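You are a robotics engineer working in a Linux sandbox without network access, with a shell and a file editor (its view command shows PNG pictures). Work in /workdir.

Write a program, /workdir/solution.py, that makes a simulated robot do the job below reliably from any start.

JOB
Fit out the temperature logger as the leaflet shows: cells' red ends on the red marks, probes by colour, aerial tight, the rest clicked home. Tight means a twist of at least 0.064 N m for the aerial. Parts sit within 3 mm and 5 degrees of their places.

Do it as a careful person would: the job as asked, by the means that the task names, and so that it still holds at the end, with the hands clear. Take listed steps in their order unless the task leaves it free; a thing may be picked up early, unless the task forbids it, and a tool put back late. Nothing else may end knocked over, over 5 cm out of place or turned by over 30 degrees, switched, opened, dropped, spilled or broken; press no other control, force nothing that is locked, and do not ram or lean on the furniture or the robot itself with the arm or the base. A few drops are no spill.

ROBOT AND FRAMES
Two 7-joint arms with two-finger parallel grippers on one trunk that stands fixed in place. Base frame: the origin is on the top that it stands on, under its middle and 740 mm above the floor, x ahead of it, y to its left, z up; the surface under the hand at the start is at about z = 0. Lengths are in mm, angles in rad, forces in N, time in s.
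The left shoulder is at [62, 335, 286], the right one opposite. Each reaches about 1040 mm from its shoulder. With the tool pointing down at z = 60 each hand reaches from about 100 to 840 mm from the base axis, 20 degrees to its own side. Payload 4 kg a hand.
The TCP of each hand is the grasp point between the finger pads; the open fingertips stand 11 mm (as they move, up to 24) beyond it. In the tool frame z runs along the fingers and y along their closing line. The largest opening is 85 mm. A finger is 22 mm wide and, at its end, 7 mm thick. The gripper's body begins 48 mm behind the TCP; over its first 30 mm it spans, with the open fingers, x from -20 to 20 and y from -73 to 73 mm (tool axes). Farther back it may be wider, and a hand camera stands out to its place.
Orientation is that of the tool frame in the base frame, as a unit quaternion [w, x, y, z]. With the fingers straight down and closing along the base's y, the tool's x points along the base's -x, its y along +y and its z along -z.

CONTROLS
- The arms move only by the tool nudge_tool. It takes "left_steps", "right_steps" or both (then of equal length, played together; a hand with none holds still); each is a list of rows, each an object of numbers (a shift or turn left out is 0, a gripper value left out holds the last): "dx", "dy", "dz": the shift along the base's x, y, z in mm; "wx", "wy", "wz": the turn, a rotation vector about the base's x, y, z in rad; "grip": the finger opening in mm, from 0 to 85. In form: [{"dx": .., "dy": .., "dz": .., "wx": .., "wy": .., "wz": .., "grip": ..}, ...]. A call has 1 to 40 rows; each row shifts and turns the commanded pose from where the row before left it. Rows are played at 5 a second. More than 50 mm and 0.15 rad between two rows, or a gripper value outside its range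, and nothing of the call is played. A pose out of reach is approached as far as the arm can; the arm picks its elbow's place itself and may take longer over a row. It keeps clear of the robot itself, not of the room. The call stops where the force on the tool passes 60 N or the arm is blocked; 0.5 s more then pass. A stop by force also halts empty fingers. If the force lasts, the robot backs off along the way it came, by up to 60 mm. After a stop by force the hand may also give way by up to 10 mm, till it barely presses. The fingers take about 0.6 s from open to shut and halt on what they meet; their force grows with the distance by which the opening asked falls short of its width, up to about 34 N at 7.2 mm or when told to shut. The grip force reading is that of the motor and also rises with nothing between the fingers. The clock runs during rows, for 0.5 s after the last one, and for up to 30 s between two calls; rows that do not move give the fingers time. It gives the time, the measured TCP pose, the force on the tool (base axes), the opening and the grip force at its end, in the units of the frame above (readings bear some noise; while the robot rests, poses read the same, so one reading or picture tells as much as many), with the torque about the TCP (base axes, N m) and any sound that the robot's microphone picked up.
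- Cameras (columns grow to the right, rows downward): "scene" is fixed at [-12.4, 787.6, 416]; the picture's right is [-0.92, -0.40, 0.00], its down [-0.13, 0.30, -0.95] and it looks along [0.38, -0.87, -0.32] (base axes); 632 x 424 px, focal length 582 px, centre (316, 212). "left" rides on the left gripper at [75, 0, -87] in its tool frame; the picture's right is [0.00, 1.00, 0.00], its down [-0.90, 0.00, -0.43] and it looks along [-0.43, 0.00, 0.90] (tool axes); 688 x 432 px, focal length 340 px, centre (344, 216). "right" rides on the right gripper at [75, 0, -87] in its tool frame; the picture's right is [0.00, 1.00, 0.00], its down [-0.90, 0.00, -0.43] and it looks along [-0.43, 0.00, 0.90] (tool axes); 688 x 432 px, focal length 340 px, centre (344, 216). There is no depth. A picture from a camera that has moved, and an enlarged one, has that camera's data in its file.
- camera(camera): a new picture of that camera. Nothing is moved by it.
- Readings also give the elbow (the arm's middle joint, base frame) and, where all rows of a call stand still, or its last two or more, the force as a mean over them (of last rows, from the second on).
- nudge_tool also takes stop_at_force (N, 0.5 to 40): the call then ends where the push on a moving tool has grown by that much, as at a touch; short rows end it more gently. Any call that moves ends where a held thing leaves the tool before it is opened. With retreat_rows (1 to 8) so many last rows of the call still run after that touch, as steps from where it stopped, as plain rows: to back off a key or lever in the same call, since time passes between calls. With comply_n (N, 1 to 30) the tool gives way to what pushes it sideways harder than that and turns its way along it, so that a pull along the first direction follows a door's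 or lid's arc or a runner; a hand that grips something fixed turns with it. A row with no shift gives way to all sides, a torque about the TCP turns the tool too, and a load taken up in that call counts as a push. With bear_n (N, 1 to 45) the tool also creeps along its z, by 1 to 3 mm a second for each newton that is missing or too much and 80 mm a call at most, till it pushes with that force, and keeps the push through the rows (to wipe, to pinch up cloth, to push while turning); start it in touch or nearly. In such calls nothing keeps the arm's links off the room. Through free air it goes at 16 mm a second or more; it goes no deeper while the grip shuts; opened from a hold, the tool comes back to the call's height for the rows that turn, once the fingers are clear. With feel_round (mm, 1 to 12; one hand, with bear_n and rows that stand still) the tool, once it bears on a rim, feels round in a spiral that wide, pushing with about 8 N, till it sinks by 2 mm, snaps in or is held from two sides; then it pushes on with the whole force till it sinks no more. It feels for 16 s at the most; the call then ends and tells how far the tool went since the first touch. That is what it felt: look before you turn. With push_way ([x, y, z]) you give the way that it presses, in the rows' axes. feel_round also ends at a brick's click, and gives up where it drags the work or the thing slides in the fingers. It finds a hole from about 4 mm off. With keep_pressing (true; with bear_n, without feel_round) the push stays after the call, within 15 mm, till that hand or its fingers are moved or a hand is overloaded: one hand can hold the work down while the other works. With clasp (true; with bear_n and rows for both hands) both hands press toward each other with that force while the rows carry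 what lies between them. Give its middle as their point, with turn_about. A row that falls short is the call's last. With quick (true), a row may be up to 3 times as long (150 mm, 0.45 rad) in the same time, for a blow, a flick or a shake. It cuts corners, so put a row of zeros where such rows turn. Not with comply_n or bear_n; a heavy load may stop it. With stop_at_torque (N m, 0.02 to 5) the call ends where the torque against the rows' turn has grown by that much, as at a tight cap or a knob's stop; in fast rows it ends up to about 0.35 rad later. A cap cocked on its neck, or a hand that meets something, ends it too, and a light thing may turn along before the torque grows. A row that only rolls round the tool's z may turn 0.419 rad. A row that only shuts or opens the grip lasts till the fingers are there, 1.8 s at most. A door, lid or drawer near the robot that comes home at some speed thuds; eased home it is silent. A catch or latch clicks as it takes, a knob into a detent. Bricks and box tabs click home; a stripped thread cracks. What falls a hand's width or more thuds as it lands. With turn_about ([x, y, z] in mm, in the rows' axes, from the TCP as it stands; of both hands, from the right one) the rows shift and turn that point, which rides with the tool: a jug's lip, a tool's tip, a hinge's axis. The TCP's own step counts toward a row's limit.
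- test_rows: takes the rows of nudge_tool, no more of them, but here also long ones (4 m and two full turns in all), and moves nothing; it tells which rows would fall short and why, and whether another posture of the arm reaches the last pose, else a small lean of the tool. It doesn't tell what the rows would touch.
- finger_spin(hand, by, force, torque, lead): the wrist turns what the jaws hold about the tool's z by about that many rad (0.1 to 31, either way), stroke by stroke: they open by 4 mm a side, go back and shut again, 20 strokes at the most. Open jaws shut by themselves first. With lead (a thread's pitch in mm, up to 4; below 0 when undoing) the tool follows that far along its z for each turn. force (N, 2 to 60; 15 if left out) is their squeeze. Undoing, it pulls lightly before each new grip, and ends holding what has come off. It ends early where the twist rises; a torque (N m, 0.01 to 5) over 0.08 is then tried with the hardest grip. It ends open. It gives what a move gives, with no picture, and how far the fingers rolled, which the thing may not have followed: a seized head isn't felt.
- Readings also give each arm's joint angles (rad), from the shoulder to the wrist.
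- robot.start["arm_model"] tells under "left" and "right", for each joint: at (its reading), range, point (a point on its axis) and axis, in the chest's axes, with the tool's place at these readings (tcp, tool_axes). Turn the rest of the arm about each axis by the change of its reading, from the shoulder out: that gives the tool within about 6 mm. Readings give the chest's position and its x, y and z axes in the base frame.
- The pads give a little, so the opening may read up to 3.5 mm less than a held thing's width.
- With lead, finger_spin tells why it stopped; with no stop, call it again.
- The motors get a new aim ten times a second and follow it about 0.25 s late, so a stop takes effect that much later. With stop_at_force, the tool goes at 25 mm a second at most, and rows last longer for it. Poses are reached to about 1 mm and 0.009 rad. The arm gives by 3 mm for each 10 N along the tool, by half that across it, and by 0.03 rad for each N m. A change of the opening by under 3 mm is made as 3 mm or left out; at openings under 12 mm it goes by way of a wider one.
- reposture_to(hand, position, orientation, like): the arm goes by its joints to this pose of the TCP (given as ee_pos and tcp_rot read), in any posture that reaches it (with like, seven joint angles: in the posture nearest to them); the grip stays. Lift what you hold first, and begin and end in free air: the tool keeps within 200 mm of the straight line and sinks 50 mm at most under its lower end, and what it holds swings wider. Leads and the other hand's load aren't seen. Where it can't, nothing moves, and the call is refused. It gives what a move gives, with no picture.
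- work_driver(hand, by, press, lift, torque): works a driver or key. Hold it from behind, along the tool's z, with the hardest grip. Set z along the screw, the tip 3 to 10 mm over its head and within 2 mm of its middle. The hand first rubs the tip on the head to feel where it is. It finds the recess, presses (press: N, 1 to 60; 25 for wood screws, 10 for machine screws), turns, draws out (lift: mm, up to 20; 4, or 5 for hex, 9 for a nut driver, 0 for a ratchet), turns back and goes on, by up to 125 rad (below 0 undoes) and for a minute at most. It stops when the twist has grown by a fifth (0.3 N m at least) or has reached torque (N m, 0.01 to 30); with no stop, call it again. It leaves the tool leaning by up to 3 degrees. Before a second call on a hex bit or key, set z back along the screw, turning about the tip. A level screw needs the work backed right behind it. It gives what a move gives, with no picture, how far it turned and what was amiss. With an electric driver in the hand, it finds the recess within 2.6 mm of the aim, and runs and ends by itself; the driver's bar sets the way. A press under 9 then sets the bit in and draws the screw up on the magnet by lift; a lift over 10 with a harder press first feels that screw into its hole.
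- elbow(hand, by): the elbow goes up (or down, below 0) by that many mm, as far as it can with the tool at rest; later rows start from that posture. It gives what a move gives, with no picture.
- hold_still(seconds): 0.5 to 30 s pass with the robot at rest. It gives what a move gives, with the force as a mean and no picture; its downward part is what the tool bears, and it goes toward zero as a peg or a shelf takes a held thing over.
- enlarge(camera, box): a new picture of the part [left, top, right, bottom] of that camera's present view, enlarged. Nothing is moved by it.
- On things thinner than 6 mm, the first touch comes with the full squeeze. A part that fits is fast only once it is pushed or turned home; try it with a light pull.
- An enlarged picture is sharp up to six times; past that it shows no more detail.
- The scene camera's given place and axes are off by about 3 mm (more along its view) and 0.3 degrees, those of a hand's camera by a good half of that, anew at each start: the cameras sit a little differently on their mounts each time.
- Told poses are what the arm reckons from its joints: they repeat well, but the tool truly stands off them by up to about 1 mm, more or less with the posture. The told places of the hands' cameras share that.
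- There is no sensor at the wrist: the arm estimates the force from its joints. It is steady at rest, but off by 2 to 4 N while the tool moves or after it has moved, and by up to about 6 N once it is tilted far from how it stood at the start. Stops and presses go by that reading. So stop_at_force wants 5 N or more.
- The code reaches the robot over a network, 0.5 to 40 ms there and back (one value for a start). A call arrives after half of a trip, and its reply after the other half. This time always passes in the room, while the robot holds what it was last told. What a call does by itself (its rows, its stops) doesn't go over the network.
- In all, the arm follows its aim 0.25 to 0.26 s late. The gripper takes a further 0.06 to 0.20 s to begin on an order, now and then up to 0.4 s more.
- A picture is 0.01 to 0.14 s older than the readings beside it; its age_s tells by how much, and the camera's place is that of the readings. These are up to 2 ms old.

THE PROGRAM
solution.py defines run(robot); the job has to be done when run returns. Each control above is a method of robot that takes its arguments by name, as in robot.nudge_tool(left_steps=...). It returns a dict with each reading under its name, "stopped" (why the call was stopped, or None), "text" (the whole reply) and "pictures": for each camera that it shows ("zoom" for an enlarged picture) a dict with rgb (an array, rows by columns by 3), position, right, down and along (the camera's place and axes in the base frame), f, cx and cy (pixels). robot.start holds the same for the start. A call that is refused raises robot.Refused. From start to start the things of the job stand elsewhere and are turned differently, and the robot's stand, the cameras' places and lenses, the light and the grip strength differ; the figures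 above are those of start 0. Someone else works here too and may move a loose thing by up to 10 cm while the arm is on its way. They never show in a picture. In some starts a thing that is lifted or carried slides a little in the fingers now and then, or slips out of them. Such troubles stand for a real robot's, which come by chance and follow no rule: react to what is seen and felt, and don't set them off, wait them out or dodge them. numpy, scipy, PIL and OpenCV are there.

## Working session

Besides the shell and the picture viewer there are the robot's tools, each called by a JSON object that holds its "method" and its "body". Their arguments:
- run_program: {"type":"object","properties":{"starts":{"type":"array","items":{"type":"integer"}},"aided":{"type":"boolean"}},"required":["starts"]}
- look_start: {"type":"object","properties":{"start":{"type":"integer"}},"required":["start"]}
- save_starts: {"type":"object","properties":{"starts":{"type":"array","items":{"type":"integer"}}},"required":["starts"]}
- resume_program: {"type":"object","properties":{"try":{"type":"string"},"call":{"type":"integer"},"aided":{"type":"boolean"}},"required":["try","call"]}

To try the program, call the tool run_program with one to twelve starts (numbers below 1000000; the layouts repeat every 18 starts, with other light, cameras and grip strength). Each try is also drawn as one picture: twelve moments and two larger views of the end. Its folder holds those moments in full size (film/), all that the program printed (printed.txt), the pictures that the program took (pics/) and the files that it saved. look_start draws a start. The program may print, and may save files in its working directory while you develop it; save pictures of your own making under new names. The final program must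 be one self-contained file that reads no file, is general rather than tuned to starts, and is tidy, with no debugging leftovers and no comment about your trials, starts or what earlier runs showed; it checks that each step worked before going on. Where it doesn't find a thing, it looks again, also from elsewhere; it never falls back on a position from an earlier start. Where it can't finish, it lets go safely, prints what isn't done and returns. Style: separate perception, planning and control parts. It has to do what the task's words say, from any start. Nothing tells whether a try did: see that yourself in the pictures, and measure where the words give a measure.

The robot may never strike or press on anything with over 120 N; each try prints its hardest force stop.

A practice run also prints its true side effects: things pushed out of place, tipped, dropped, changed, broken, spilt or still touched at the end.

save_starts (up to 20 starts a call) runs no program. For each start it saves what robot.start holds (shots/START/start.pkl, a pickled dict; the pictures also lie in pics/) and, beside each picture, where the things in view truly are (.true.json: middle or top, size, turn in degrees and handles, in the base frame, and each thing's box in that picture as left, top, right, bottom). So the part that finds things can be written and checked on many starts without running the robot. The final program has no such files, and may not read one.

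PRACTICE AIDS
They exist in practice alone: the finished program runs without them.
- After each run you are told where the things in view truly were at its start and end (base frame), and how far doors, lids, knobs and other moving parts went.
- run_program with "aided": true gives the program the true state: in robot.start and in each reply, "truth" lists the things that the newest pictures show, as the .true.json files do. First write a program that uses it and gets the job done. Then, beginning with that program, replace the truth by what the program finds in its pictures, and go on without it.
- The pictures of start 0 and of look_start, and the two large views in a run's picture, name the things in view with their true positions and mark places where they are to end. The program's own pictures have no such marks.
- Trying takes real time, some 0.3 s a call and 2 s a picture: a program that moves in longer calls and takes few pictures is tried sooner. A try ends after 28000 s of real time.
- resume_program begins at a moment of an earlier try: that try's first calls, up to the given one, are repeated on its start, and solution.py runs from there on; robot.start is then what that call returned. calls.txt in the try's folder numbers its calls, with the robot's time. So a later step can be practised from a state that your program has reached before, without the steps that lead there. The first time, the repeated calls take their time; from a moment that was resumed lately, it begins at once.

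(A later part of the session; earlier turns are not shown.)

```bash
cd /workdir && ls -la . src dev && cat src/a_geometry.py
```

```text
.:
total 68
drwxr-xr-x  9 agent agent  4096 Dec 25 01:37 .
drwxr-xr-x 22 root  root   4096 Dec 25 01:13 ..
drwxr-xr-x  3 agent agent  4096 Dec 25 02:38 dev
drwxr-xr-x  2 agent agent  4096 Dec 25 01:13 pics
drwxr-xr-x 31 agent agent  4096 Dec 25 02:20 runs
drwxr-xr-x 28 agent agent  4096 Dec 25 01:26 shots
-rw-r--r--  1 agent agent 31210 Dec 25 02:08 solution.py
drwxr-xr-x  2 agent agent  4096 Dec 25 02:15 src
drwxr-xr-x  3 agent agent  4096 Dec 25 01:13 start0
drwxr-xr-x  2 agent agent  4096 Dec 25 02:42 view

dev:
total 10012
drwxr-xr-x 3 agent agent    4096 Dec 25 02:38 .
drwxr-xr-x 9 agent agent    4096 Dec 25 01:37 ..
-rw-r--r-- 1 agent agent 9950171 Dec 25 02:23 acc.pkl
-rw-r--r-- 1 agent agent    1554 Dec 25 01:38 am.py
-rw-r--r-- 1 agent agent    3329 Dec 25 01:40 arm0.py
-rw-r--r-- 1 agent agent     715 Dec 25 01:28 ba0.py
-rw-r--r-- 1 agent agent    2590 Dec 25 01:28 ba1.py
drwxr-xr-x 2 agent agent    4096 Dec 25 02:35 cache
-rw-r--r-- 1 agent agent     380 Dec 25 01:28 cal0.pkl
-rw-r--r-- 1 agent agent  118461 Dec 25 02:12 cols.pkl
-rw-r--r-- 1 agent agent    2951 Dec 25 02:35 common.py
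-rw-r--r-- 1 agent agent     495 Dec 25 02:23 data.py
-rw-r--r-- 1 agent agent     991 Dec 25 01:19 e1.py
-rw-r--r-- 1 agent agent    1658 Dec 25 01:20 e2.py
-rw-r--r-- 1 agent agent    1323 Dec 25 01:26 e3.py
-rw-r--r-- 1 agent agent    2018 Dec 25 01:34 e4.py
-rw-r--r-- 1 agent agent    6339 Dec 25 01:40 e5.py
-rw-r--r-- 1 agent agent     758 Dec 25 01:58 e6.py
-rw-r--r-- 1 agent agent    4085 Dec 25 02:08 e7.py
-rw-r--r-- 1 agent agent    1606 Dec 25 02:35 fitmodel.py
-rw-r--r-- 1 agent agent     730 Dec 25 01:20 grid.py
-rw-r--r-- 1 agent agent    2976 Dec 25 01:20 lib0.py
-rw-r--r-- 1 agent agent     436 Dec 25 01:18 list.py
-rw-r--r-- 1 agent agent     472 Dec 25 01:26 list2.py
-rw-r--r-- 1 agent agent     669 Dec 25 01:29 m1.py
-rw-r--r-- 1 agent agent     420 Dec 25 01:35 m2.py
-rw-r--r-- 1 agent agent    1386 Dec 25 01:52 m3.py
-rw-r--r-- 1 agent agent    1921 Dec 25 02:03 m4.py
-rw-r--r-- 1 agent agent    1779 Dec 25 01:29 meas.py
-rw-r--r-- 1 agent agent     515 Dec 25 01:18 mont.py
-rwxr-xr-x 1 agent agent     171 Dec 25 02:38 par.sh
-rw-r--r-- 1 agent agent     492 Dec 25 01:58 t1.py
-rw-r--r-- 1 agent agent     382 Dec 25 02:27 t10.py
-rw-r--r-- 1 agent agent     498 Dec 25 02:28 t11.py
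-rw-r--r-- 1 agent agent    1416 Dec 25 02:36 t12.py
-rw-r--r-- 1 agent agent    1175 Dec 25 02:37 t13.py
-rw-r--r-- 1 agent agent     470 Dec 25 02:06 t2.py
-rw-r--r-- 1 agent agent     921 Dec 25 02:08 t3.py
-rw-r--r-- 1 agent agent    2317 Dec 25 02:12 t4.py
-rw-r--r-- 1 agent agent    1858 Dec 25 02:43 t5.py
-rw-r--r-- 1 agent agent     980 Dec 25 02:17 t6.py
-rw-r--r-- 1 agent agent     360 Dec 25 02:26 t7.py
-rw-r--r-- 1 agent agent    1470 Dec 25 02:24 t8.py
-rw-r--r-- 1 agent agent    1131 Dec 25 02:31 t9.py
-rw-r--r-- 1 agent agent     732 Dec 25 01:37 tk.py

src:
total 68
drwxr-xr-x 2 agent agent  4096 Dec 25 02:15 .
drwxr-xr-x 9 agent agent  4096 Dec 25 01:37 ..
-rw-r--r-- 1 agent agent  3417 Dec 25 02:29 a_geometry.py
-rw-r--r-- 1 agent agent 15655 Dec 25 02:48 b_models.py
-rw-r--r-- 1 agent agent 21938 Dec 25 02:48 c_perception.py
-rw-r--r-- 1 agent agent  9200 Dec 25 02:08 d_planning.py
-rw-r--r-- 1 agent agent  3523 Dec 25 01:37 kin.py
"""Fits out the temperature logger: cells, cover, display, memory stick, aerial, probes.

The file has five parts: geometry, models, perception, planning and control.
Lengths are in mm, angles in rad, forces in N. A pose is a 4 x 4 matrix.
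"""
import functools
import itertools
import math
from dataclasses import dataclass

import cv2
import numpy as np
from scipy.ndimage import gaussian_filter
from scipy.spatial import ConvexHull
from scipy.spatial.transform import Rotation

# =====================================================================================
# Geometry
# =====================================================================================

X, Y, Z = np.eye(3)


def unit(v):
    v = np.asarray(v, float)
    return v / np.maximum(np.linalg.norm(v, axis=-1, keepdims=True), 1e-12)


def wrap(angle):
    return (angle + math.pi) % math.tau - math.pi


def rot(vector):
    """The rotation matrix of a rotation vector."""
    return cv2.Rodrigues(np.asarray(vector, float))[0]


def rotvec(matrix):
    return Rotation.from_matrix(matrix[:3, :3]).as_rotvec()


def rot_between(a, b):
    """The smallest rotation that takes direction a to direction b."""
    axis = np.cross(a, b)
    if np.linalg.norm(axis) < 1e-9:
        axis = np.cross(a, X if abs(unit(a)[0]) < 0.9 else Y)
    return rot(unit(axis) * angle_between(a, b))


def angle_between(a, b):
    return math.acos(float(np.clip(unit(a) @ unit(b), -1, 1)))


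def frame(rotation=None, place=(0, 0, 0)):
    pose = np.eye(4)
    if rotation is not None:
        pose[:3, :3] = rotation
    pose[:3, 3] = place
    return pose


def flat(x, y, z, yaw=0.0):
    return frame(rot(Z * yaw), (x, y, z))


def inverse(pose):
    return frame(pose[:3, :3].T, -pose[:3, :3].T @ pose[:3, 3])


def carry(pose, points):
    """Points of a frame, expressed in its parent."""
    return np.asarray(points, float) @ pose[:3, :3].T + pose[:3, 3]


def shifted(pose, by):
    return frame(pose[:3, :3], pose[:3, 3] + by)


def yaw_of(pose):
    return math.atan2(pose[1, 0], pose[0, 0])


def distance(a, b):
    return float(np.linalg.norm(a[:3, 3] - b[:3, 3]))


def turn_between(a, b):
    return float(np.linalg.norm(rotvec(a[:3, :3] @ b[:3, :3].T)))


def disc(radius):
    return cv2.getStructuringElement(cv2.MORPH_ELLIPSE, (2 * radius + 1,) * 2)


TOOL_DOWN = np.diag([-1.0, 1.0, -1.0])
CAMERA_PLACE = np.array([75.0, 0.0, -87.0])


def tool_rotation(heading, lean=(0, 0, 0)):
    """Fingers down with the camera facing along heading, then leant by a level rotation vector."""
    return rot(lean) @ rot(Z * heading) @ TOOL_DOWN


def heading_and_lean(pose):
    lean = rot_between(-Z, pose[:3, 2])
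    return yaw_of(lean.T @ pose[:3, :3] @ TOOL_DOWN), rotvec(lean)


def tool_line(start, end, extra_turns=0, step=15.0, turn_step=0.1):
    """Tool poses on a straight line; the heading goes the short way, plus whole extra turns."""
    heading, lean = heading_and_lean(start)
    end_heading, end_lean = heading_and_lean(end)
    spin = wrap(end_heading - heading) + math.tau * extra_turns
    turn = abs(spin) + np.linalg.norm(end_lean - lean)
    count = max(1, math.ceil(distance(start, end) / step), math.ceil(turn / turn_step))
    return [frame(tool_rotation(heading + s * spin, lean + s * (end_lean - lean)),
                  start[:3, 3] + s * (end[:3, 3] - start[:3, 3]))
            for s in np.arange(1, count + 1) / count]
```

```bash
cd /workdir && cat src/b_models.py
```

```text
# =====================================================================================
# Models
# =====================================================================================

PLAIN, PRINT, DARK, WHITE, BEIGE, SCREEN, RED, ORANGE, YELLOW, GREEN, TEAL, PURPLE = range(12)
NOTHING = -1


class Solid:
    """A convex body of one colour. A very thin one stands for a printed mark."""

    def __init__(self, colour, corners):
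        hull = ConvexHull(corners)
        self.colour = colour
        self.corners = hull.points[hull.vertices]
        self.centre = (self.corners.min(0) + self.corners.max(0)) / 2
        self.radius = np.linalg.norm(self.corners - self.centre, axis=1).max()
        self.triangles = hull.points[hull.simplices]
        self.planes, self.face_of = np.unique(hull.equations.round(5) + 0.0, axis=0,
                                              return_inverse=True)
        pairs = [(i, k, j) for i, others in enumerate(hull.neighbors) for k, j in enumerate(others)
                 if self.face_of[i] < self.face_of[j]]
        self.edges = np.array([np.delete(self.triangles[i], k, axis=0) for i, k, _ in pairs])
        self.edge_faces = np.array([self.face_of[[i, j]] for i, _, j in pairs])

    def heights(self, points):
        """How far points lie above the plane of each face."""
        return points @ self.planes[:, :3].T + self.planes[:, 3]

    def cast(self, origins, directions):
        """How far each ray goes before it enters the solid; infinite where it misses."""
        slope = directions @ self.planes[:, :3].T
        slope[np.abs(slope) < 1e-9] = 1e-9
        reach = -self.heights(origins) / slope
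        enter = np.where(slope < 0, reach, 0).max(1)
        return np.where(enter < np.where(slope > 0, reach, np.inf).min(1), enter, np.inf)

    def skin(self, spacing):
        """Points spread evenly over the surface, with their normals and the area of each."""
        a, b, c = self.triangles.transpose(1, 0, 2)
        areas = np.cumsum(np.linalg.norm(np.cross(b - a, c - a), axis=1) / 2)
        count = max(10, int(areas[-1] / spacing ** 2))
        steps = np.arange(count) + 0.5
        which = np.searchsorted(areas, steps * areas[-1] / count)
        u, v = np.outer((0.7548777, 0.5698403), steps)[..., None] % 1
        u, v = np.where(u + v > 1, (1 - u, 1 - v), (u, v))
        points = a[which] + u * (b - a)[which] + v * (c - a)[which]
        return points, self.planes[self.face_of[which], :3], np.full(count, areas[-1] / count)

    def wires(self, spacing):
        """Points along all edges."""
        return np.concatenate([np.linspace(a, b, 2 + int(np.linalg.norm(b - a) / spacing))
                               for a, b in self.edges])

    def outline(self, eye, spacing):
        """Points on the outline as seen from the eye, and the direction of the edge at each."""
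        facing = self.heights(eye)[self.edge_faces] > 0
        starts, ends = self.edges[facing[:, 0] != facing[:, 1]].transpose(1, 0, 2)
        seen = np.linalg.norm(np.cross(ends - starts, unit(starts - eye)), axis=1)
        if not len(seen):
            return np.empty((0, 3)), np.empty((0, 3))
        total = np.cumsum(seen)
        marks = np.arange(spacing / 2, total[-1], spacing)
        which = np.searchsorted(total, marks)
        share = ((total[which] - marks) / seen[which])[:, None]
        return ends[which] + share * (starts - ends)[which], unit(ends - starts)[which]


def block(colour, size, centre, bevel=0.0):
    corners = [np.multiply(signs, np.divide(size, 2) - bevel * (1 - keep))
               for signs in itertools.product((-1, 1), repeat=3) for keep in np.eye(3)]
    return Solid(colour, np.add(corners, centre))


def slab(colour, size, centre, radius):
    """A block whose upright edges are rounded."""
    width, depth, height = np.divide(size, 2) - (radius, radius, 0)
    arc = [(width + radius * math.cos(a), depth + radius * math.sin(a), height)
           for a in np.linspace(0, math.pi / 2, 4)]
    return Solid(colour, [np.multiply(signs, point) + centre for point in arc
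                          for signs in itertools.product((-1, 1), repeat=3)])


def turned(colour, profile, x=0.0, y=0.0, sides=24):
    """A solid of revolution about an upright axis; the profile lists radius and height."""
    angles = (np.arange(sides) + 0.5) * math.tau / sides
    grow = 1 + (math.pi / sides) ** 2 / 3
    return Solid(colour, [(x + grow * r * math.cos(a), y + grow * r * math.sin(a), z)
                          for r, z in profile for a in angles])


def patch(colour, width, depth, x, y, z):
    return block(colour, (width, depth, 0.04), (x, y, z + 0.02))


def spot(colour, diameter, x, y, z):
    return turned(colour, [(diameter / 2, z), (diameter / 2, z + 0.04)], x, y)


class Shape:
    """Solids that move as one."""

    def __init__(self, solids):
        self.solids = solids
        self.corners = np.concatenate([solid.corners for solid in solids])
        self.centre = (self.corners.min(0) + self.corners.max(0)) / 2
        self.radius = np.linalg.norm(self.corners - self.centre, axis=1).max()

    def cast(self, origins, directions):
        """The distance and the colour of what each ray meets first."""
        origins = np.broadcast_to(origins, directions.shape)
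        reach, colour = np.full(len(directions), np.inf), np.full(len(directions), NOTHING)
        close = np.flatnonzero(passes_near(self, origins, directions))
        for solid in self.solids if len(close) else ():
            rays = close[passes_near(solid, origins[close], directions[close])]
            if len(rays):
                hit = solid.cast(origins[rays], directions[rays])
                first = hit < reach[rays]
                reach[rays[first]], colour[rays[first]] = hit[first], solid.colour
        return reach, colour

    def holds(self, points, margin=0.0):
        """Which points lie inside, or within the margin."""
        return np.any([solid.heights(points).max(1) < margin for solid in self.solids], axis=0)

    def cloud(self):
        """Surface points, close enough for checks on room."""
        step = max(3.0, self.radius / 20)
        return thinned(np.concatenate([solid.wires(step) for solid in self.solids]
                                      + [solid.skin(1.5 * step)[0] for solid in self.solids]), step / 3)


def passes_near(body, origins, directions):
    offset = body.centre - origins
    along = np.einsum("ij,ij->i", offset, directions)
    return np.einsum("ij,ij->i", offset, offset) - along ** 2 < body.radius ** 2


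def thinned(points, spacing):
    return points[np.unique((points / spacing).round(), axis=0, return_index=True)[1]]


def tip_reach(gap):
    """How far the fingertips stand beyond the TCP."""
    return math.sqrt(57.1 ** 2 - (gap / 2 - 5.6) ** 2) - 32.9


def link(half_width, radius, start, end):
    """A bar of the finger linkage between two (y, z) points."""
    ring = [(radius * math.cos(a), radius * math.sin(a)) for a in np.arange(8) * math.tau / 8]
    return Solid(DARK, [(x, y + dy, z + dz) for x in (-half_width, half_width)
                        for y, z in (start, end) for dy, dz in ring])


HAND_BODY = Shape([
    block(DARK, (40, 84, 52), (0, 0, -74)), block(DARK, (24, 44, 38), (-45, 0, -102)),
    block(DARK, (30, 32, 32), (81, 0, -98)), block(DARK, (35, 32, 20), (52, 0, -115)),
    block(DARK, (52, 90, 35), (56, 0, -152)), turned(DARK, [(38, -100), (38, -145)], sides=12),
    turned(DARK, [(48, -145), (56, -300), (56, -360)], sides=12)])


@functools.cache
def fingers(gap):
    """Both fingers with their linkages, in the tool frame; the gap is a whole number."""
    tip, solids = tip_reach(gap), []
    for side in (-1, 1):
        face = side * gap / 2
        elbow = (face + side * 27, tip - 49)
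        knuckle = (side * (57.5 + 0.1 * gap), -63.5 - 0.29 * gap)
        pad = [(x * width, face + side * y, tip - z) for x in (-1, 1) for y in (0, 7)
               for width, z in ((9.5, 0), (11, 1.5), (11, 37.5))]
        solids += [Solid(DARK, pad), block(DARK, (15, 5.5, 42), (0, face + side * 9.75, tip - 28)),
                   link(19.5, 6.5, (face + side * 6.5, tip - 43), (side * 13, -78)),
                   link(13, 6, (face + side * 6.5, tip - 43), elbow),
                   link(13, 6, elbow, knuckle), link(13, 6, knuckle, (side * 30, -85))]
    return Shape(solids)


STAND = Shape([turned(PLAIN, [(58, 0), (58, 800)], 60, y, 12) for y in (-330, 330)]
              + [turned(PLAIN, [(60, 0), (60, 110)], sides=12),
                 turned(PLAIN, [(35, 0), (35, 800)], sides=12),
                 block(PLAIN, (210, 70, 140), (0, 0, 70))])


class Kind(Shape):
    """What a thing looks like, how it can lie, and how it is held and fitted.

    keys: groups of colours that it is first picked out by.  downs: the directions, in its own frame,
    that point down when it rests.  spins: how many turns about its z leave it looking the same.
    level: the height of its frame, for a thing that always stands flat on the table.
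    """

    def __init__(self, solids, keys, downs=(-Z,), spins=1, grips=(), fitting=None, level=None):
        super().__init__(solids)
        self.keys, self.grips, self.fitting, self.level = keys, grips, fitting, level
        self.downs = unit(downs)
        self.rests = [rot_between(down, -Z) for down in self.downs]
        self.twins = [flat(0, 0, 0, k * math.tau / spins) for k in range(spins)]
        self.is_round = spins > 4

    def underside(self, pose):
        """Of the directions that can point down at rest, the one that does so most in the pose."""
        downs = np.concatenate([carry(twin, self.downs) for twin in self.twins])
        return downs[(downs @ pose[2, :3]).argmin()]

    def flecks(self):
        """Open surface points: their places, normals, areas and colours."""
        parts = []
        for solid in self.solids:
            points, normals, areas = solid.skin(min(self.radius / 6, solid.radius / 2.5))
            keep = ~self.holds(points + 0.02 * normals) & (solid.colour != PLAIN)
            parts.append((points[keep], normals[keep], areas[keep],
                          np.full(keep.sum(), solid.colour)))
        return [np.concatenate(column) for column in zip(*parts)]


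@dataclass
class Grip:
    """A family of grasps: the jaws close along one axis of the part, and tilt about it."""
    axis: np.ndarray
    width: float
    point: tuple
    depths: tuple
    cost: float = 0.0


@dataclass
class Fitting:
    """How a part goes in: the depth of its way in, its hardest push and the most lean allowed."""
    depth: float
    force: float
    lean: float


CASE_HEIGHT = 37.0
SOCKETS = {PURPLE: (30, 40), GREEN: (-8, 40), YELLOW: (-46, 40), RED: (-84, 40)}
DISPLAY_SLOT, STICK_SLOT, STUD, BAY_Y, BAY_XS = (-55, -5), (30, -5), (84, 40), -51, (28.5, -28.5)


def case_solids():
    solids = [slab(WHITE, (210.4, 150.4, 2.5), (0, -2, -1.25), 3),
              slab(PLAIN, (210, 150, CASE_HEIGHT - 2.5), (0, -2, -1.25 - CASE_HEIGHT / 2), 3),
              patch(DARK, 34.5, 16.5, *DISPLAY_SLOT, 0), patch(DARK, 22.3, 14.9, *STICK_SLOT, 0),
              turned(PLAIN, [(6.2, 0), (6.2, 3.3)], *STUD, 6), turned(PLAIN, [(3, 3), (3, 10.5)], *STUD)]
    solids += [spot(colour, 24.6, x, y, 0) for colour, (x, y) in SOCKETS.items()]
    solids += [block(DARK, (5.2, 24.7, 19), (x, BAY_Y, 9.5)) for x in (-57.1, 0, 57.1)]
    for x in BAY_XS:
        solids += [patch(DARK, 50.5, 21.6, x + 0.8, BAY_Y, 0), patch(RED, 13.5, 18.7, x + 17.6, BAY_Y, 0.04)]
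        solids += [block(DARK, (5.7, 3.3, 12), (x + dx, BAY_Y + dy, 6))
                   for dx in (-20, 20) for dy in (-15.2, 15.2)]
    return solids


def probe_kind(colour):
    return Kind([turned(PLAIN, [(2.4, -14), (3, -13.4), (3, 0)]),
                 turned(colour, [(7.4, 0), (7.9, 0.6), (7.9, 26.5), (3.4, 33.5)]),
                 turned(PLAIN, [(2.5, 33.5), (2.5, 71.3), (1.2, 72.8)])],
                [[colour]], (-Z, X), 24, [Grip(Y, 16, (0, 0, 12), (6, 2, -1, -3))],
                Fitting(14, 22, 1.0))


CASE = Kind(case_solids(), [[PURPLE], [GREEN], [YELLOW]], level=CASE_HEIGHT)
CELL = Kind([turned(DARK, [(12.4, -25), (13, -24.4), (13, 12.2)]),
             turned(RED, [(13, 12.2), (13, 23.8)]), turned(PLAIN, [(3.5, 23.8), (3.5, 25)])],
            [[RED]], (X, -Z), 24,
            [Grip(Y, 26, (0, 0, 0), (7, 4)), Grip(Z, 50, (0, 0, 0), (7, 4), 0.5)],
            Fitting(21, 18, 0.45))
COVER = Kind([block(TEAL, (128, 42, 32), (0, 0, 16), 0.8), patch(PLAIN, 122, 36, 0, 0, -0.04)],
             [[TEAL]], (-Z, Y, Z), 2,
             [Grip(Y, 42, (x, 0, 16), (6, 2, -3), abs(x) / 30) for x in (0, -18, 18, -36, 36)]
             + [Grip(Z, 32, (0, 0, 16), (-8,), 0.5)],
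             Fitting(26, 22, 0.3))
DISPLAY = Kind([block(DARK, (54, 34, 16), (0, 0, 8), 1.1), block(PLAIN, (24, 6, 8), (0, 0, -4)),
                patch(SCREEN, 46.5, 18.5, 0, 4.7, 16)]
               + [spot(ORANGE, 6, x, -10.8, 16) for x in (-13.6, 0, 13.6)], [[DARK, SCREEN, ORANGE], [SCREEN]],
               (-Z, (0, 0.55, -1), (0, -0.55, -1), Y, -Y, X, -X, Z), 1,
               [Grip(X, 54, (0, 0, 8), (6.5, 3, 0, -3)), Grip(Y, 34, (0, 0, 8), (6.5, 3, 0, -3), 0.1)],
               Fitting(8, 22, 0.85))
STICK = Kind([block(ORANGE, (19, 12, 34), (0, 0, 17), 0.9), block(PLAIN, (12, 4.5, 11), (0, 0, -5.5))],
             [[ORANGE]], (Y, X, -Z, Z), 2,
             [Grip(axis, width, (0, 0, z), (4.5, 1, -2, -4), 0.1 * k)
              for axis, width in ((X, 19), (Y, 12)) for k, z in enumerate((13, 20))],
             Fitting(11, 22, 1.0))
AERIAL = Kind([turned(DARK, [(8.5, 0), (8.5, 19), (5.7, 29.5)]),
               turned(DARK, [(5.7, 29.5), (4.4, 83), (3.2, 84.6), (1.2, 85)])], [[DARK]], (-Z, X), 24,
              [Grip(Y, 18, (0, 0, 12), (2, -1, -4.8))], Fitting(9, 6, 0.08))
PROBES = {colour: probe_kind(colour) for colour in SOCKETS}
PROBE_BOARD = Kind([block(BEIGE, (169.5, 169.5, 10), (0, 0, 5)), slab(PLAIN, (144, 22, 16), (0, 58, 18), 3),
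                    slab(PLAIN, (48, 28, 10), (-40, -35, 15), 3), patch(DARK, 26, 8, -40, -35, 20),
                    slab(PLAIN, (24, 16, 14), (50, -48, 17), 3), patch(DARK, 13.5, 6.5, 50, -48, 24)],
                   [[BEIGE]], level=0)
BATTERY_BOARD = Kind([block(BEIGE, (159.5, 169.5, 10), (0, 0, 5))], [[BEIGE]], spins=2, level=0)
LEAFLET = Kind([Solid(PRINT, [(x, y + back, z) for x in (-210, 210) for back in (0, 0.5)
                              for y, z in ((-95.6, 0), (53.9, 266))])], [], level=0)


@dataclass(eq=False)
class Thing:
    """One thing on the table. A part has seats: the poses that it may end in, in the case's frame."""
    name: str
    kind: Shape
    pose: np.ndarray = None
    seats: tuple = ()
    fitted: bool = False

    @property
    def middle(self):
        return carry(self.pose, self.kind.centre)


def job_parts():
    """The parts in the leaflet's order."""
    bays = tuple(frame(rot(Y * math.pi / 2), (x, BAY_Y, 13)) for x in BAY_XS)
    names = {PURPLE: "purple", GREEN: "green", YELLOW: "yellow", RED: "red"}
    return [Thing("first cell", CELL, seats=bays[:1]), Thing("second cell", CELL, seats=bays[1:]),
            Thing("cover", COVER, seats=(flat(0, BAY_Y, 0),)),
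            Thing("display", DISPLAY, seats=(flat(*DISPLAY_SLOT, 0),)),
            Thing("memory stick", STICK, seats=(flat(*STICK_SLOT, 0),)),
            Thing("aerial", AERIAL, seats=(flat(*STUD, 3),))] + [
            Thing(f"{names[colour]} probe", PROBES[colour], seats=(flat(*socket, 0),))
            for colour, socket in SOCKETS.items()]
```

```bash
cd /workdir && cat src/c_perception.py
```

```text
# =====================================================================================
# Perception
# =====================================================================================

HUES = {RED: (357, 9, 14), ORANGE: (19, 8, 13), YELLOW: (42, 10, 15), GREEN: (138, 22, 32),
        TEAL: (189, 12, 20), PURPLE: (276, 22, 34)}


def ramp(value, zero_at, one_at):
    return np.clip((value - zero_at) / (one_at - zero_at), 0, 1)


def likeness(pixels):
    """How well pixels fit each colour, from 0 to 1. The fourth channel is the light round about."""
    red, green, blue, around = np.moveaxis(pixels, -1, 0)
    hue, saturation, value = cv2.split(cv2.cvtColor(pixels[..., :3].copy(), cv2.COLOR_RGB2HSV))
    vivid = ramp(saturation * value / (value + 15), 0.33, 0.52)
    warmth = (red - blue) / (red + blue + 20) - 0.125 * np.log((value + 1) / 130)
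    greenness = (green - 0.7 * red - 0.3 * blue) / (value + 20)
    relative = (value + 10) / (around + 10)
    like = np.empty((12, *value.shape), np.float32)
    for colour, (middle, inner, outer) in HUES.items():
        like[colour] = vivid * ramp(np.abs((hue - middle + 180) % 360 - 180), outer, inner)
    dark = np.maximum(ramp(value, 45, 25), ramp(relative, 0.75, 0.5) * ramp(value, 115, 75))
    like[DARK] = dark * (1 - like[RED:].max(0))
    like[WHITE] = like[PRINT] = ramp(relative, 0.85, 1.15) * (1 - vivid)
    like[SCREEN] = ramp(greenness, 0.02, 0.06) * (1 - vivid) * (1 - dark)
    like[BEIGE] = ramp(warmth, 0.03, 0.09) * (1 - vivid) * (1 - like[SCREEN]) * (1 - dark)
    like[PLAIN] = 0.7 - 0.4 * vivid
    return like


class Camera:
    """What has been learnt about one hand's camera: its colour cast and its error of mounting."""

    def __init__(self):
        self.cast = np.ones(3, np.float32)
        self.error = np.eye(4)

    def balance(self, views):
        """Takes the middle colour of the table top for grey."""
        pixels = np.concatenate([view.rgb[:270:4, 120:560:4].reshape(-1, 3) for view in views])
        pixels = pixels[(pixels.mean(1) > 60) & (pixels.max(1) < 235)].astype(np.float32)
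        if len(pixels):
            self.cast = np.median(pixels / pixels.mean(1, keepdims=True), axis=0)


class View:
    """One picture of a hand's camera, with the place of the camera and of the fingers."""

    def __init__(self, picture, camera, tool, gap):
        self.rgb, self.camera, self.focal = picture["rgb"], camera, picture["f"]
        self.centre = np.array([picture["cx"], picture["cy"]]) - 0.5
        self.told = frame(np.transpose([picture[k] for k in ("right", "down", "along")]),
                          picture["position"])
        self.fingers = Thing("fingers", fingers(round(gap)), tool)

    @property
    def pose(self):
        return self.told @ self.camera.error

    def project(self, points):
        pose = self.pose
        local = (points - pose[:3, 3]) @ pose[:3, :3]
        return self.centre + self.focal * local[..., :2] / np.maximum(local[..., 2:], 1)

    def contains(self, places, margin=0):
        return np.all((places > margin) & (places < np.array(self.rgb.shape[1::-1]) - 1 - margin), -1)

    def scale(self, points):
        """Pixels to the millimetre at the points."""
        return self.focal / np.maximum((points - self.pose[:3, 3]) @ self.pose[:3, 2], 1)

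    def pixels(self):
        colours = cv2.GaussianBlur(self.rgb / self.camera.cast, (0, 0), 0.6)
        small = cv2.resize(colours.max(2), None, fx=1 / 8, fy=1 / 8, interpolation=cv2.INTER_AREA)
        around = cv2.GaussianBlur(small, (0, 0), 25 * self.focal / max(self.told[2, 3], 150) / 8)
        return np.dstack([colours, cv2.resize(around, self.rgb.shape[1::-1])])

    def colours(self):
        half = cv2.resize(self.pixels, None, fx=0.5, fy=0.5, interpolation=cv2.INTER_AREA)
        like, grey = likeness(half), half[..., :3].mean(2)
        lines = ramp(cv2.morphologyEx(grey, cv2.MORPH_BLACKHAT, disc(2)) / (grey + 30), 0.06, 0.15)
        like[PRINT] = ramp(cv2.GaussianBlur(lines, (0, 0), 6), 0.01, 0.07)
        glare = ramp(half[..., :3].min(2), 190, 230)
        return np.maximum(2 * like - 1, 0.8 * glare - 1).astype(np.float16)

    def shadow(self, solids, pose):
        """The part of the half-size picture that the solids cover."""
        mask = np.zeros(self.colours.shape[1:], np.uint8)
        for solid in solids:
            points = carry(pose, solid.corners if solid.radius < 100 else solid.wires(40))
            points = points[self.scale(points) < self.focal / 15]
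            if len(points) > 2:
                corners = (self.project(points) / 2).round().astype(np.int32)
                cv2.fillConvexPoly(mask, cv2.convexHull(corners), 1)
        return cv2.dilate(mask, disc(2)) > 0

    def evidence(self, palette, others):
        """For each colour, a half-size map from -1 to 1 that leaves out what others account for."""
        unseen = self.shadow(self.fingers.kind.solids, self.fingers.pose)
        for thing in others:
            if thing.kind in (LEAFLET, STAND):
                unseen |= self.shadow(thing.kind.solids, thing.pose)
        maps = np.where(unseen, 0, self.colours[palette]).astype(np.float32)
        for colour, shown in zip(palette, maps):
            for thing in others:
                alike = [solid for solid in thing.kind.solids if colour in (solid.colour, PRINT)]
                if alike:
                    taken = self.shadow(alike, thing.pose)
                    shown[taken] = np.minimum(shown[taken], -0.2)
            if colour == DARK:
                np.minimum(shown, 0.5, out=shown)
        maps[:, [0, -1]] = maps[:, :, [0, -1]] = 0
        return maps


class Search:
    """A rough search for one kind of thing, by where its colours show in several views."""

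    def __init__(self, kind, views, others):
        self.kind, self.views = kind, views
        self.palette, self.codes = np.unique(kind.flecks[3], return_inverse=True)
        self.maps = [view.evidence(self.palette, others) for view in views]
        self.random = np.random.default_rng(0)

    @staticmethod
    def _cells(view, maps, points):
        places = (view.project(points) / 2 + 0.25).astype(np.int32)
        return np.clip(places[..., 1], 0, maps.shape[1] - 1), np.clip(places[..., 0], 0, maps.shape[2] - 1)

    def score(self, poses):
        """The area over which each pose agrees with the pictures, less that where it doesn't."""
        if len(poses) > 300:
            return np.concatenate([self.score(poses[i:i + 300]) for i in range(0, len(poses), 300)])
        points, normals, areas, _ = self.kind.flecks
        turned_back = poses[:, :3, :3].transpose(0, 2, 1)
        places = points @ turned_back + poses[:, None, :3, 3]
        total = np.zeros(len(poses))
        for view, maps in zip(self.views, self.maps):
            eyes = (turned_back @ (view.pose[:3, 3] - poses[:, :3, 3])[..., None])[..., 0]
            facing = np.maximum(unit(eyes - self.kind.centre) @ normals.T, 0)
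            total += (facing * maps[(self.codes, *self._cells(view, maps, places))]) @ areas
        return total - np.abs(total) * ramp(self._lowest(poses), -3, -15)

    def _lowest(self, poses):
        return (poses[:, 2, :3] @ self.kind.corners.T).min(1) + poses[:, 2, 3]

    def peaks(self, key, low, high):
        """The places between two corners where the key colours stand out in most views."""
        grain = max(np.median(np.ptp(solid.corners, axis=0)) / 3
                    for solid in self.kind.solids if solid.colour in key)
        step = max(grain / 2, (high - low)[:2].max() / 250)
        grid = np.stack(np.meshgrid(*(np.arange(a, b, d) for a, b, d in zip(
            low, high, (step, step, 9))), indexing="ij"), -1)
        shown = np.array([maps[np.isin(self.palette, key)].max(0)[self._cells(view, maps, grid)]
                          for view, maps in zip(self.views, self.maps)])
        votes = np.maximum(shown, 0).sum(0) ** 2 / (1 + np.abs(shown).sum(0))
        near, far = (gaussian_filter(votes, (size / step, size / step, 0.7), mode="nearest")
                     for size in (grain, 3 * grain))
        votes = near - 0.8 * far
        best = votes.max(2)
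        rows, columns = np.nonzero((best >= cv2.dilate(best, disc(3))) & (best > 0.02 * best.max()))
        order = np.argsort(-best[rows, columns])[:12 if DARK in key else 5]
        return [grid[i, j, votes[i, j].argmax()] for i, j in zip(rows[order], columns[order])]

    def guesses(self, key, places):
        """Every way of lying that puts the key colours on one of the places."""
        points, normals, areas, colours = self.kind.flecks
        poses = []
        for rest in self.kind.rests:
            weights = areas * np.isin(colours, key) * np.maximum(normals @ rest[2] + 0.5, 1e-6)
            anchor = weights @ points / weights.sum()
            spun = self.kind.is_round and abs(rest[2, 2]) > 0.9
            count = 1 if spun else 24 if self.kind.level is None else 72
            for yaw in np.arange(count) * math.tau / count:
                rotation = rot(Z * yaw) @ rest
                poses += [frame(rotation, place - rotation @ anchor) for place in places]
        return poses

    def climb(self, poses, widths, tries):
        """Improves poses by trying small random changes of them."""
        freedom = np.array([1, 1, 1, 1, 1, 1] if self.kind.level is None else [1, 1, 0, 0, 0, 1])
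        sizes = freedom * np.repeat([1, 1 / self.kind.radius], 3) * max(1, self.kind.radius / 60)
        for width in widths:
            changes = self.random.normal(size=(len(poses), tries, 6)) * sizes * width
            changes[:, 0] = 0
            trials = changed(np.repeat(poses, tries, 0), changes.reshape(-1, 6), self.kind.centre)
            order = np.argsort(-self.score(trials).reshape(-1, tries))[:, :tries // 8, None]
            poses = changed(poses, np.take_along_axis(changes, order, 1).mean(1), self.kind.centre)
        return poses

    def distinct(self, poses, count):
        """The best of the poses, no two of them alike."""
        poses, chosen = poses[np.argsort(-self.score(poses))], []
        while len(poses) and len(chosen) < count:
            chosen.append(poses[0])
            poses = poses[mismatch(self.kind, poses[0], poses) > 0.35 * self.kind.radius]
        return np.array(chosen)

    def best(self, guesses, count):
        poses = np.array(guesses)
        if self.kind.level is None:
            poses[:, 2, 3] -= np.minimum(self._lowest(poses), 0)
        else:
            poses[:, 2, 3] = self.kind.level
        for share, widths, tries in ((8, (6, 4), 24), (2, (4, 3, 2, 1.5, 1), 40)):
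            poses = self.climb(self.distinct(poses, share * count), widths, tries)
        return self.distinct(poses, count)


def changed(poses, changes, pivot):
    """Each pose after its change: a shift, and a turn about a point of its own frame."""
    after = poses.copy()
    after[:, :3, :3] = Rotation.from_rotvec(changes[:, 3:]).as_matrix() @ poses[:, :3, :3]
    after[:, :3, 3] += changes[:, :3] + (poses - after)[:, :3, :3] @ pivot
    return after


def mismatch(kind, pose, others):
    """About how far the points of a thing lie apart in two poses, its symmetry allowed for."""
    relative = inverse(pose) @ others
    cosine = relative[..., 2, 2] if kind.is_round else np.max(
        [np.trace(relative @ twin, axis1=-2, axis2=-1) / 2 - 1 for twin in kind.twins], axis=0)
    apart = relative[..., :3, :] @ np.append(kind.centre, 1) - kind.centre
    return np.linalg.norm(apart, axis=-1) + 0.7 * kind.radius * np.arccos(np.clip(cosine, -1, 1))


def first_met(things, eye, points):
    """The distance and colour of what lies first on the lines from the eye through the points."""
    directions = unit(points - eye)
    reach, colour = np.full(len(points), np.inf), np.full(len(points), NOTHING)
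    for thing in things:
        hit, met = thing.kind.cast(carry(inverse(thing.pose), eye), directions @ thing.pose[:3, :3])
        colour = np.where(hit < reach, met, colour)
        reach = np.minimum(hit, reach)
    return reach, colour


class Outline:
    """The edges that a thing in a given pose should show in a view."""

    def __init__(self, kind, pose, view, others):
        eye = view.pose[:3, 3]
        spacing = max(min(kind.radius / 22, 3), 2 / view.scale(carry(pose, kind.centre)))
        pieces = []
        for solid in kind.solids:
            points, edges = solid.outline(carry(inverse(pose), eye), spacing)
            points, centre = carry(pose, points), carry(pose, solid.centre)
            outward = unit(np.cross(edges @ pose[:3, :3].T, points - eye))
            outward *= np.sign(np.einsum("ij,ij->i", outward, points - centre))[:, None]
            pieces.append((points, outward, np.full(len(points), solid.colour)))
        points, outward, inside = (np.concatenate(column) for column in zip(*pieces))
        framed = view.contains(view.project(points), 4)
        points, outward, inside = points[framed], outward[framed], inside[framed]
        probes = np.concatenate([points - 0.3 * outward, points + 0.6 * outward])
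        own, own_colour = (v.reshape(2, -1) for v in first_met([Thing("", kind, pose)], eye, probes))
        met, colour = (v.reshape(2, -1) for v in first_met([view.fingers, *others], eye, probes))
        reach = np.linalg.norm(points - eye, axis=1)
        outside = np.where(own[1] < met[1] + 2, own_colour[1],
                           np.where(colour[1] == inside, inside, NOTHING))
        keep = ((own_colour[0] == inside) & (own[0] > reach - 5) & (met.min(0) > reach - 4)
                & (outside != inside))
        self.view, self.spacing = view, spacing
        self.points, self.outward = points[keep], outward[keep]
        self.inside, self.outside = inside[keep], outside[keep]

    def match(self, reach):
        """For each point the three best edges within the reach: how far outward, and how good."""
        if not len(self.points):
            return np.zeros((0, 3)), np.zeros((0, 3))
        view, index = self.view, np.arange(len(self.points))
        places = view.project(self.points)
        along = unit(view.project(self.points + np.cross(
            self.outward, unit(self.points - view.pose[:3, 3]))) - places)
        across = along[:, ::-1] * (1, -1)
        scale = np.einsum("ij,ij->i", view.project(self.points + self.outward) - places, across)
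        across, scale = across * np.sign(scale)[:, None], np.maximum(np.abs(scale), 1e-3)
        half = math.ceil(reach * np.median(scale)) + 1
        steps = np.arange(-half - 3, half + 4)
        lines = (places[:, None] + steps[:, None] * across[:, None]).astype(np.float32)
        profile = sum(cv2.remap(view.pixels, lines + (side * along[:, None]).astype(np.float32), None,
                                cv2.INTER_LINEAR, borderMode=cv2.BORDER_REPLICATE)
                      for side in (-1.5, 0, 1.5)) / 3
        slope = np.linalg.norm(profile[:, 4:-2, :3] - profile[:, 2:-4, :3], axis=2)
        contrast = slope / (profile[:, 3:-3, :3].mean(2) + 25)
        like = likeness(profile)
        inner = like[self.inside, index]
        outer = np.where((self.outside > PRINT)[:, None], like[self.outside, index],
                         np.where((self.inside == PLAIN)[:, None], 1, 1 - inner))
        quality = (contrast / (contrast + 0.15) * (0.1 + 0.9 * inner[:, :-6])
                   * (0.3 + 0.7 * outer[:, 6:]))
        padded = np.pad(slope, ((0, 0), (1, 1)), constant_values=1e6)
        quality *= (slope >= padded[:, :-2]) & (slope > padded[:, 2:])
        best, index = np.argsort(-quality, axis=1)[:, :3], index[:, None]
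        before, at, after = (padded[index, best + k] for k in range(3))
        fine = np.clip((after - before) / np.maximum(4 * at - 2 * before - 2 * after, 1e-6), -0.5, 0.5)
        return (steps[3:-3][best] + fine) / scale[:, None], quality[index, best]


@dataclass
class Sighting:
    """A pose with its support: how well the edges in sight bear it out, and how long they are."""
    pose: np.ndarray
    support: float
    length: float

    @property
    def merit(self):
        return (self.support - 0.2) * self.length


def judge(kind, pose, views, others):
    total = length = 0.0
    for view in views:
        outline = Outline(kind, pose, view, others)
        tolerance = 0.5 + 1 / view.scale(carry(pose, kind.centre))
        offsets, quality = outline.match(1.5 * tolerance)
        total += outline.spacing * (quality / (1 + (offsets / tolerance) ** 4)).max(1).sum()
        length += outline.spacing * len(offsets)
    return Sighting(pose, total / max(length, 2 * kind.radius), length)


def leeway(shifts, turns, axes=None):
    """The stiffness with which a fit is held to its first guess, from how far off that may be."""
    axes = np.kron(np.eye(2), np.eye(3) if axes is None else axes[:3, :3])
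    return axes @ np.diag(np.concatenate([shifts, turns]) ** -2.0) @ axes.T


LOOSE = leeway((10, 10, 10), (0.3, 0.3, 0.3))
LEVEL = leeway((10, 10, 0.3), (0.001, 0.001, 0.1))
MOUNTING = leeway((1.5, 1.5, 2), (0.003, 0.003, 0.003))


def consensus(rows, offsets, quality, stiffness, reach):
    """The change of pose that brings most outline points onto edges, by a random search."""
    random, step = np.random.default_rng(0), np.zeros(6)
    spread = np.linalg.inv(stiffness)
    every = np.s_[::1 + len(rows) // 250]
    for width in np.geomspace(reach / 4, reach / 10, 5):
        steps = random.multivariate_normal(step, spread, 200)
        misses = (steps @ rows[every].T)[..., None] - offsets[every]
        best = steps[np.argsort(-(quality[every] / (1 + (misses / width) ** 2)).max(2).sum(1))[:12]]
        step, spread = best.mean(0), 0.8 * np.cov(best.T) + 0.2 * spread
    return step


def refine(kind, guess, views, others, stiffness, reaches=(4, 2, 1), camera=None):
    """Fits a pose to the edges in the views. With a camera, its error of mounting is fitted too.

    Each view may also shift a little, since the arm knows its own place only so well.
    """
    pose, size = guess, 12 + 3 * len(views)
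    for reach in reaches:
        pivot = carry(pose, kind.centre)
        columns = []
        for number, view in enumerate(views):
            outline = Outline(kind, pose, view, others)
            points, outward, axes = outline.points, outline.outward, view.pose[:3, :3]
            rows = np.zeros((len(points), size))
            rows[:, :3], rows[:, 3:6] = outward, np.cross(points - pivot, outward)
            if view.camera is camera:
                rows[:, 6:9], rows[:, 9:12] = -outward @ axes, np.cross(outward, points - view.pose[:3, 3]) @ axes
            rows[:, 12 + 3 * number:15 + 3 * number] = outward
            columns.append((rows, *outline.match(reach), 0.2 + 0.4 / view.scale(points)[:, None]))
        rows, offsets, quality, noises = map(np.concatenate, zip(*columns))
        prior, drift, step = np.eye(size) / 0.3 ** 2, np.zeros(size), np.zeros(size)
        prior[:6, :6], prior[6:12, 6:12] = stiffness, MOUNTING
        drift[:6] = *(pivot - carry(guess, kind.centre)), *rotvec(pose @ inverse(guess))
        if camera:
            drift[6:12] = *camera.error[:3, 3], *rotvec(camera.error)
        elif reach > 2.5:
            near = leeway([reach / 2] * 3, [0.7 * reach / kind.radius] * 3)
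            step[:6] = consensus(rows[:, :6], offsets, quality, stiffness + near, reach)
        for width in np.geomspace(reach if camera else min(reach, 1.2), reach / 8, 5):
            misses = ((rows @ step)[:, None] - offsets) / np.maximum(width, noises)
            trust = (quality / noises / (1 + misses ** 2)) ** 2
            step = np.linalg.solve(rows.T * trust.sum(1) @ rows + prior,
                                   rows.T @ (trust * offsets).sum(1) - prior @ drift)
        pose = changed(pose[None], step[None, :6], kind.centre)[0]
        if camera:
            camera.error = camera.error @ frame(rot(step[9:12]), step[6:9])
    return pose


def lookalikes(kind, pose):
    """Poses that are easily taken for this one: turned about the main body, or shifted."""
    changes = [(0, 0, 0, *pose[:3, axis] * k * math.pi / 2)
               for axis in ((0, 1, 2) if kind.level is None else (2,)) for k in (1, 2, 3)]
    if kind is LEAFLET:
        changes = [(*pose[:3, 0] * slide, 0, 0, 0) for slide in (-140, -70, 70, 140)]
    elif kind.level is None:
        changes += [(0, 0, dz, 0, 0, 0) for dz in (-4, 4, 8)]
        changes.append((0, 0, 0, *rotvec(rot_between(pose[:3, :3] @ kind.underside(pose), -Z))))
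    return changed(np.array([pose] * len(changes)), np.array(changes), kind.solids[0].centre)


def locate(kind, views, others, low, high, hints=()):
    """The sighting of a kind of thing that the views bear out best, or None."""
    def fitted(pose):
        stiffness = LOOSE if kind.level is None else LEVEL
        return judge(kind, refine(kind, pose, views, others, stiffness, reaches), views, others)

    def worth(sighting):
        return max(sighting.merit, 0) * max(search.score(sighting.pose[None])[0], 0) ** 0.25

    search, reaches = Search(kind, views, others), (50, 15, 3, 1) if kind is LEAFLET else (max(7, kind.radius / 7), 3, 1)
    guesses = sum((search.guesses(key, search.peaks(key, low, high)) for key in kind.keys), list(hints))
    best = max(map(fitted, search.best(guesses, 5)), key=worth, default=None) if guesses else None
    for _ in range(3 if best else 0):
        poses = lookalikes(kind, best.pose)
        scores = search.score(poses) / max(search.score(best.pose[None])[0], 1)
        rivals = [poses[i] for i in np.argsort(-scores)[:13 if kind.level is None else 3] if scores[i] > 0.5]
        rival = max(map(fitted, rivals), key=worth, default=best)
        if worth(rival) < 1.01 * worth(best) + 1e-9:
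            break
        best = rival
    return best
```

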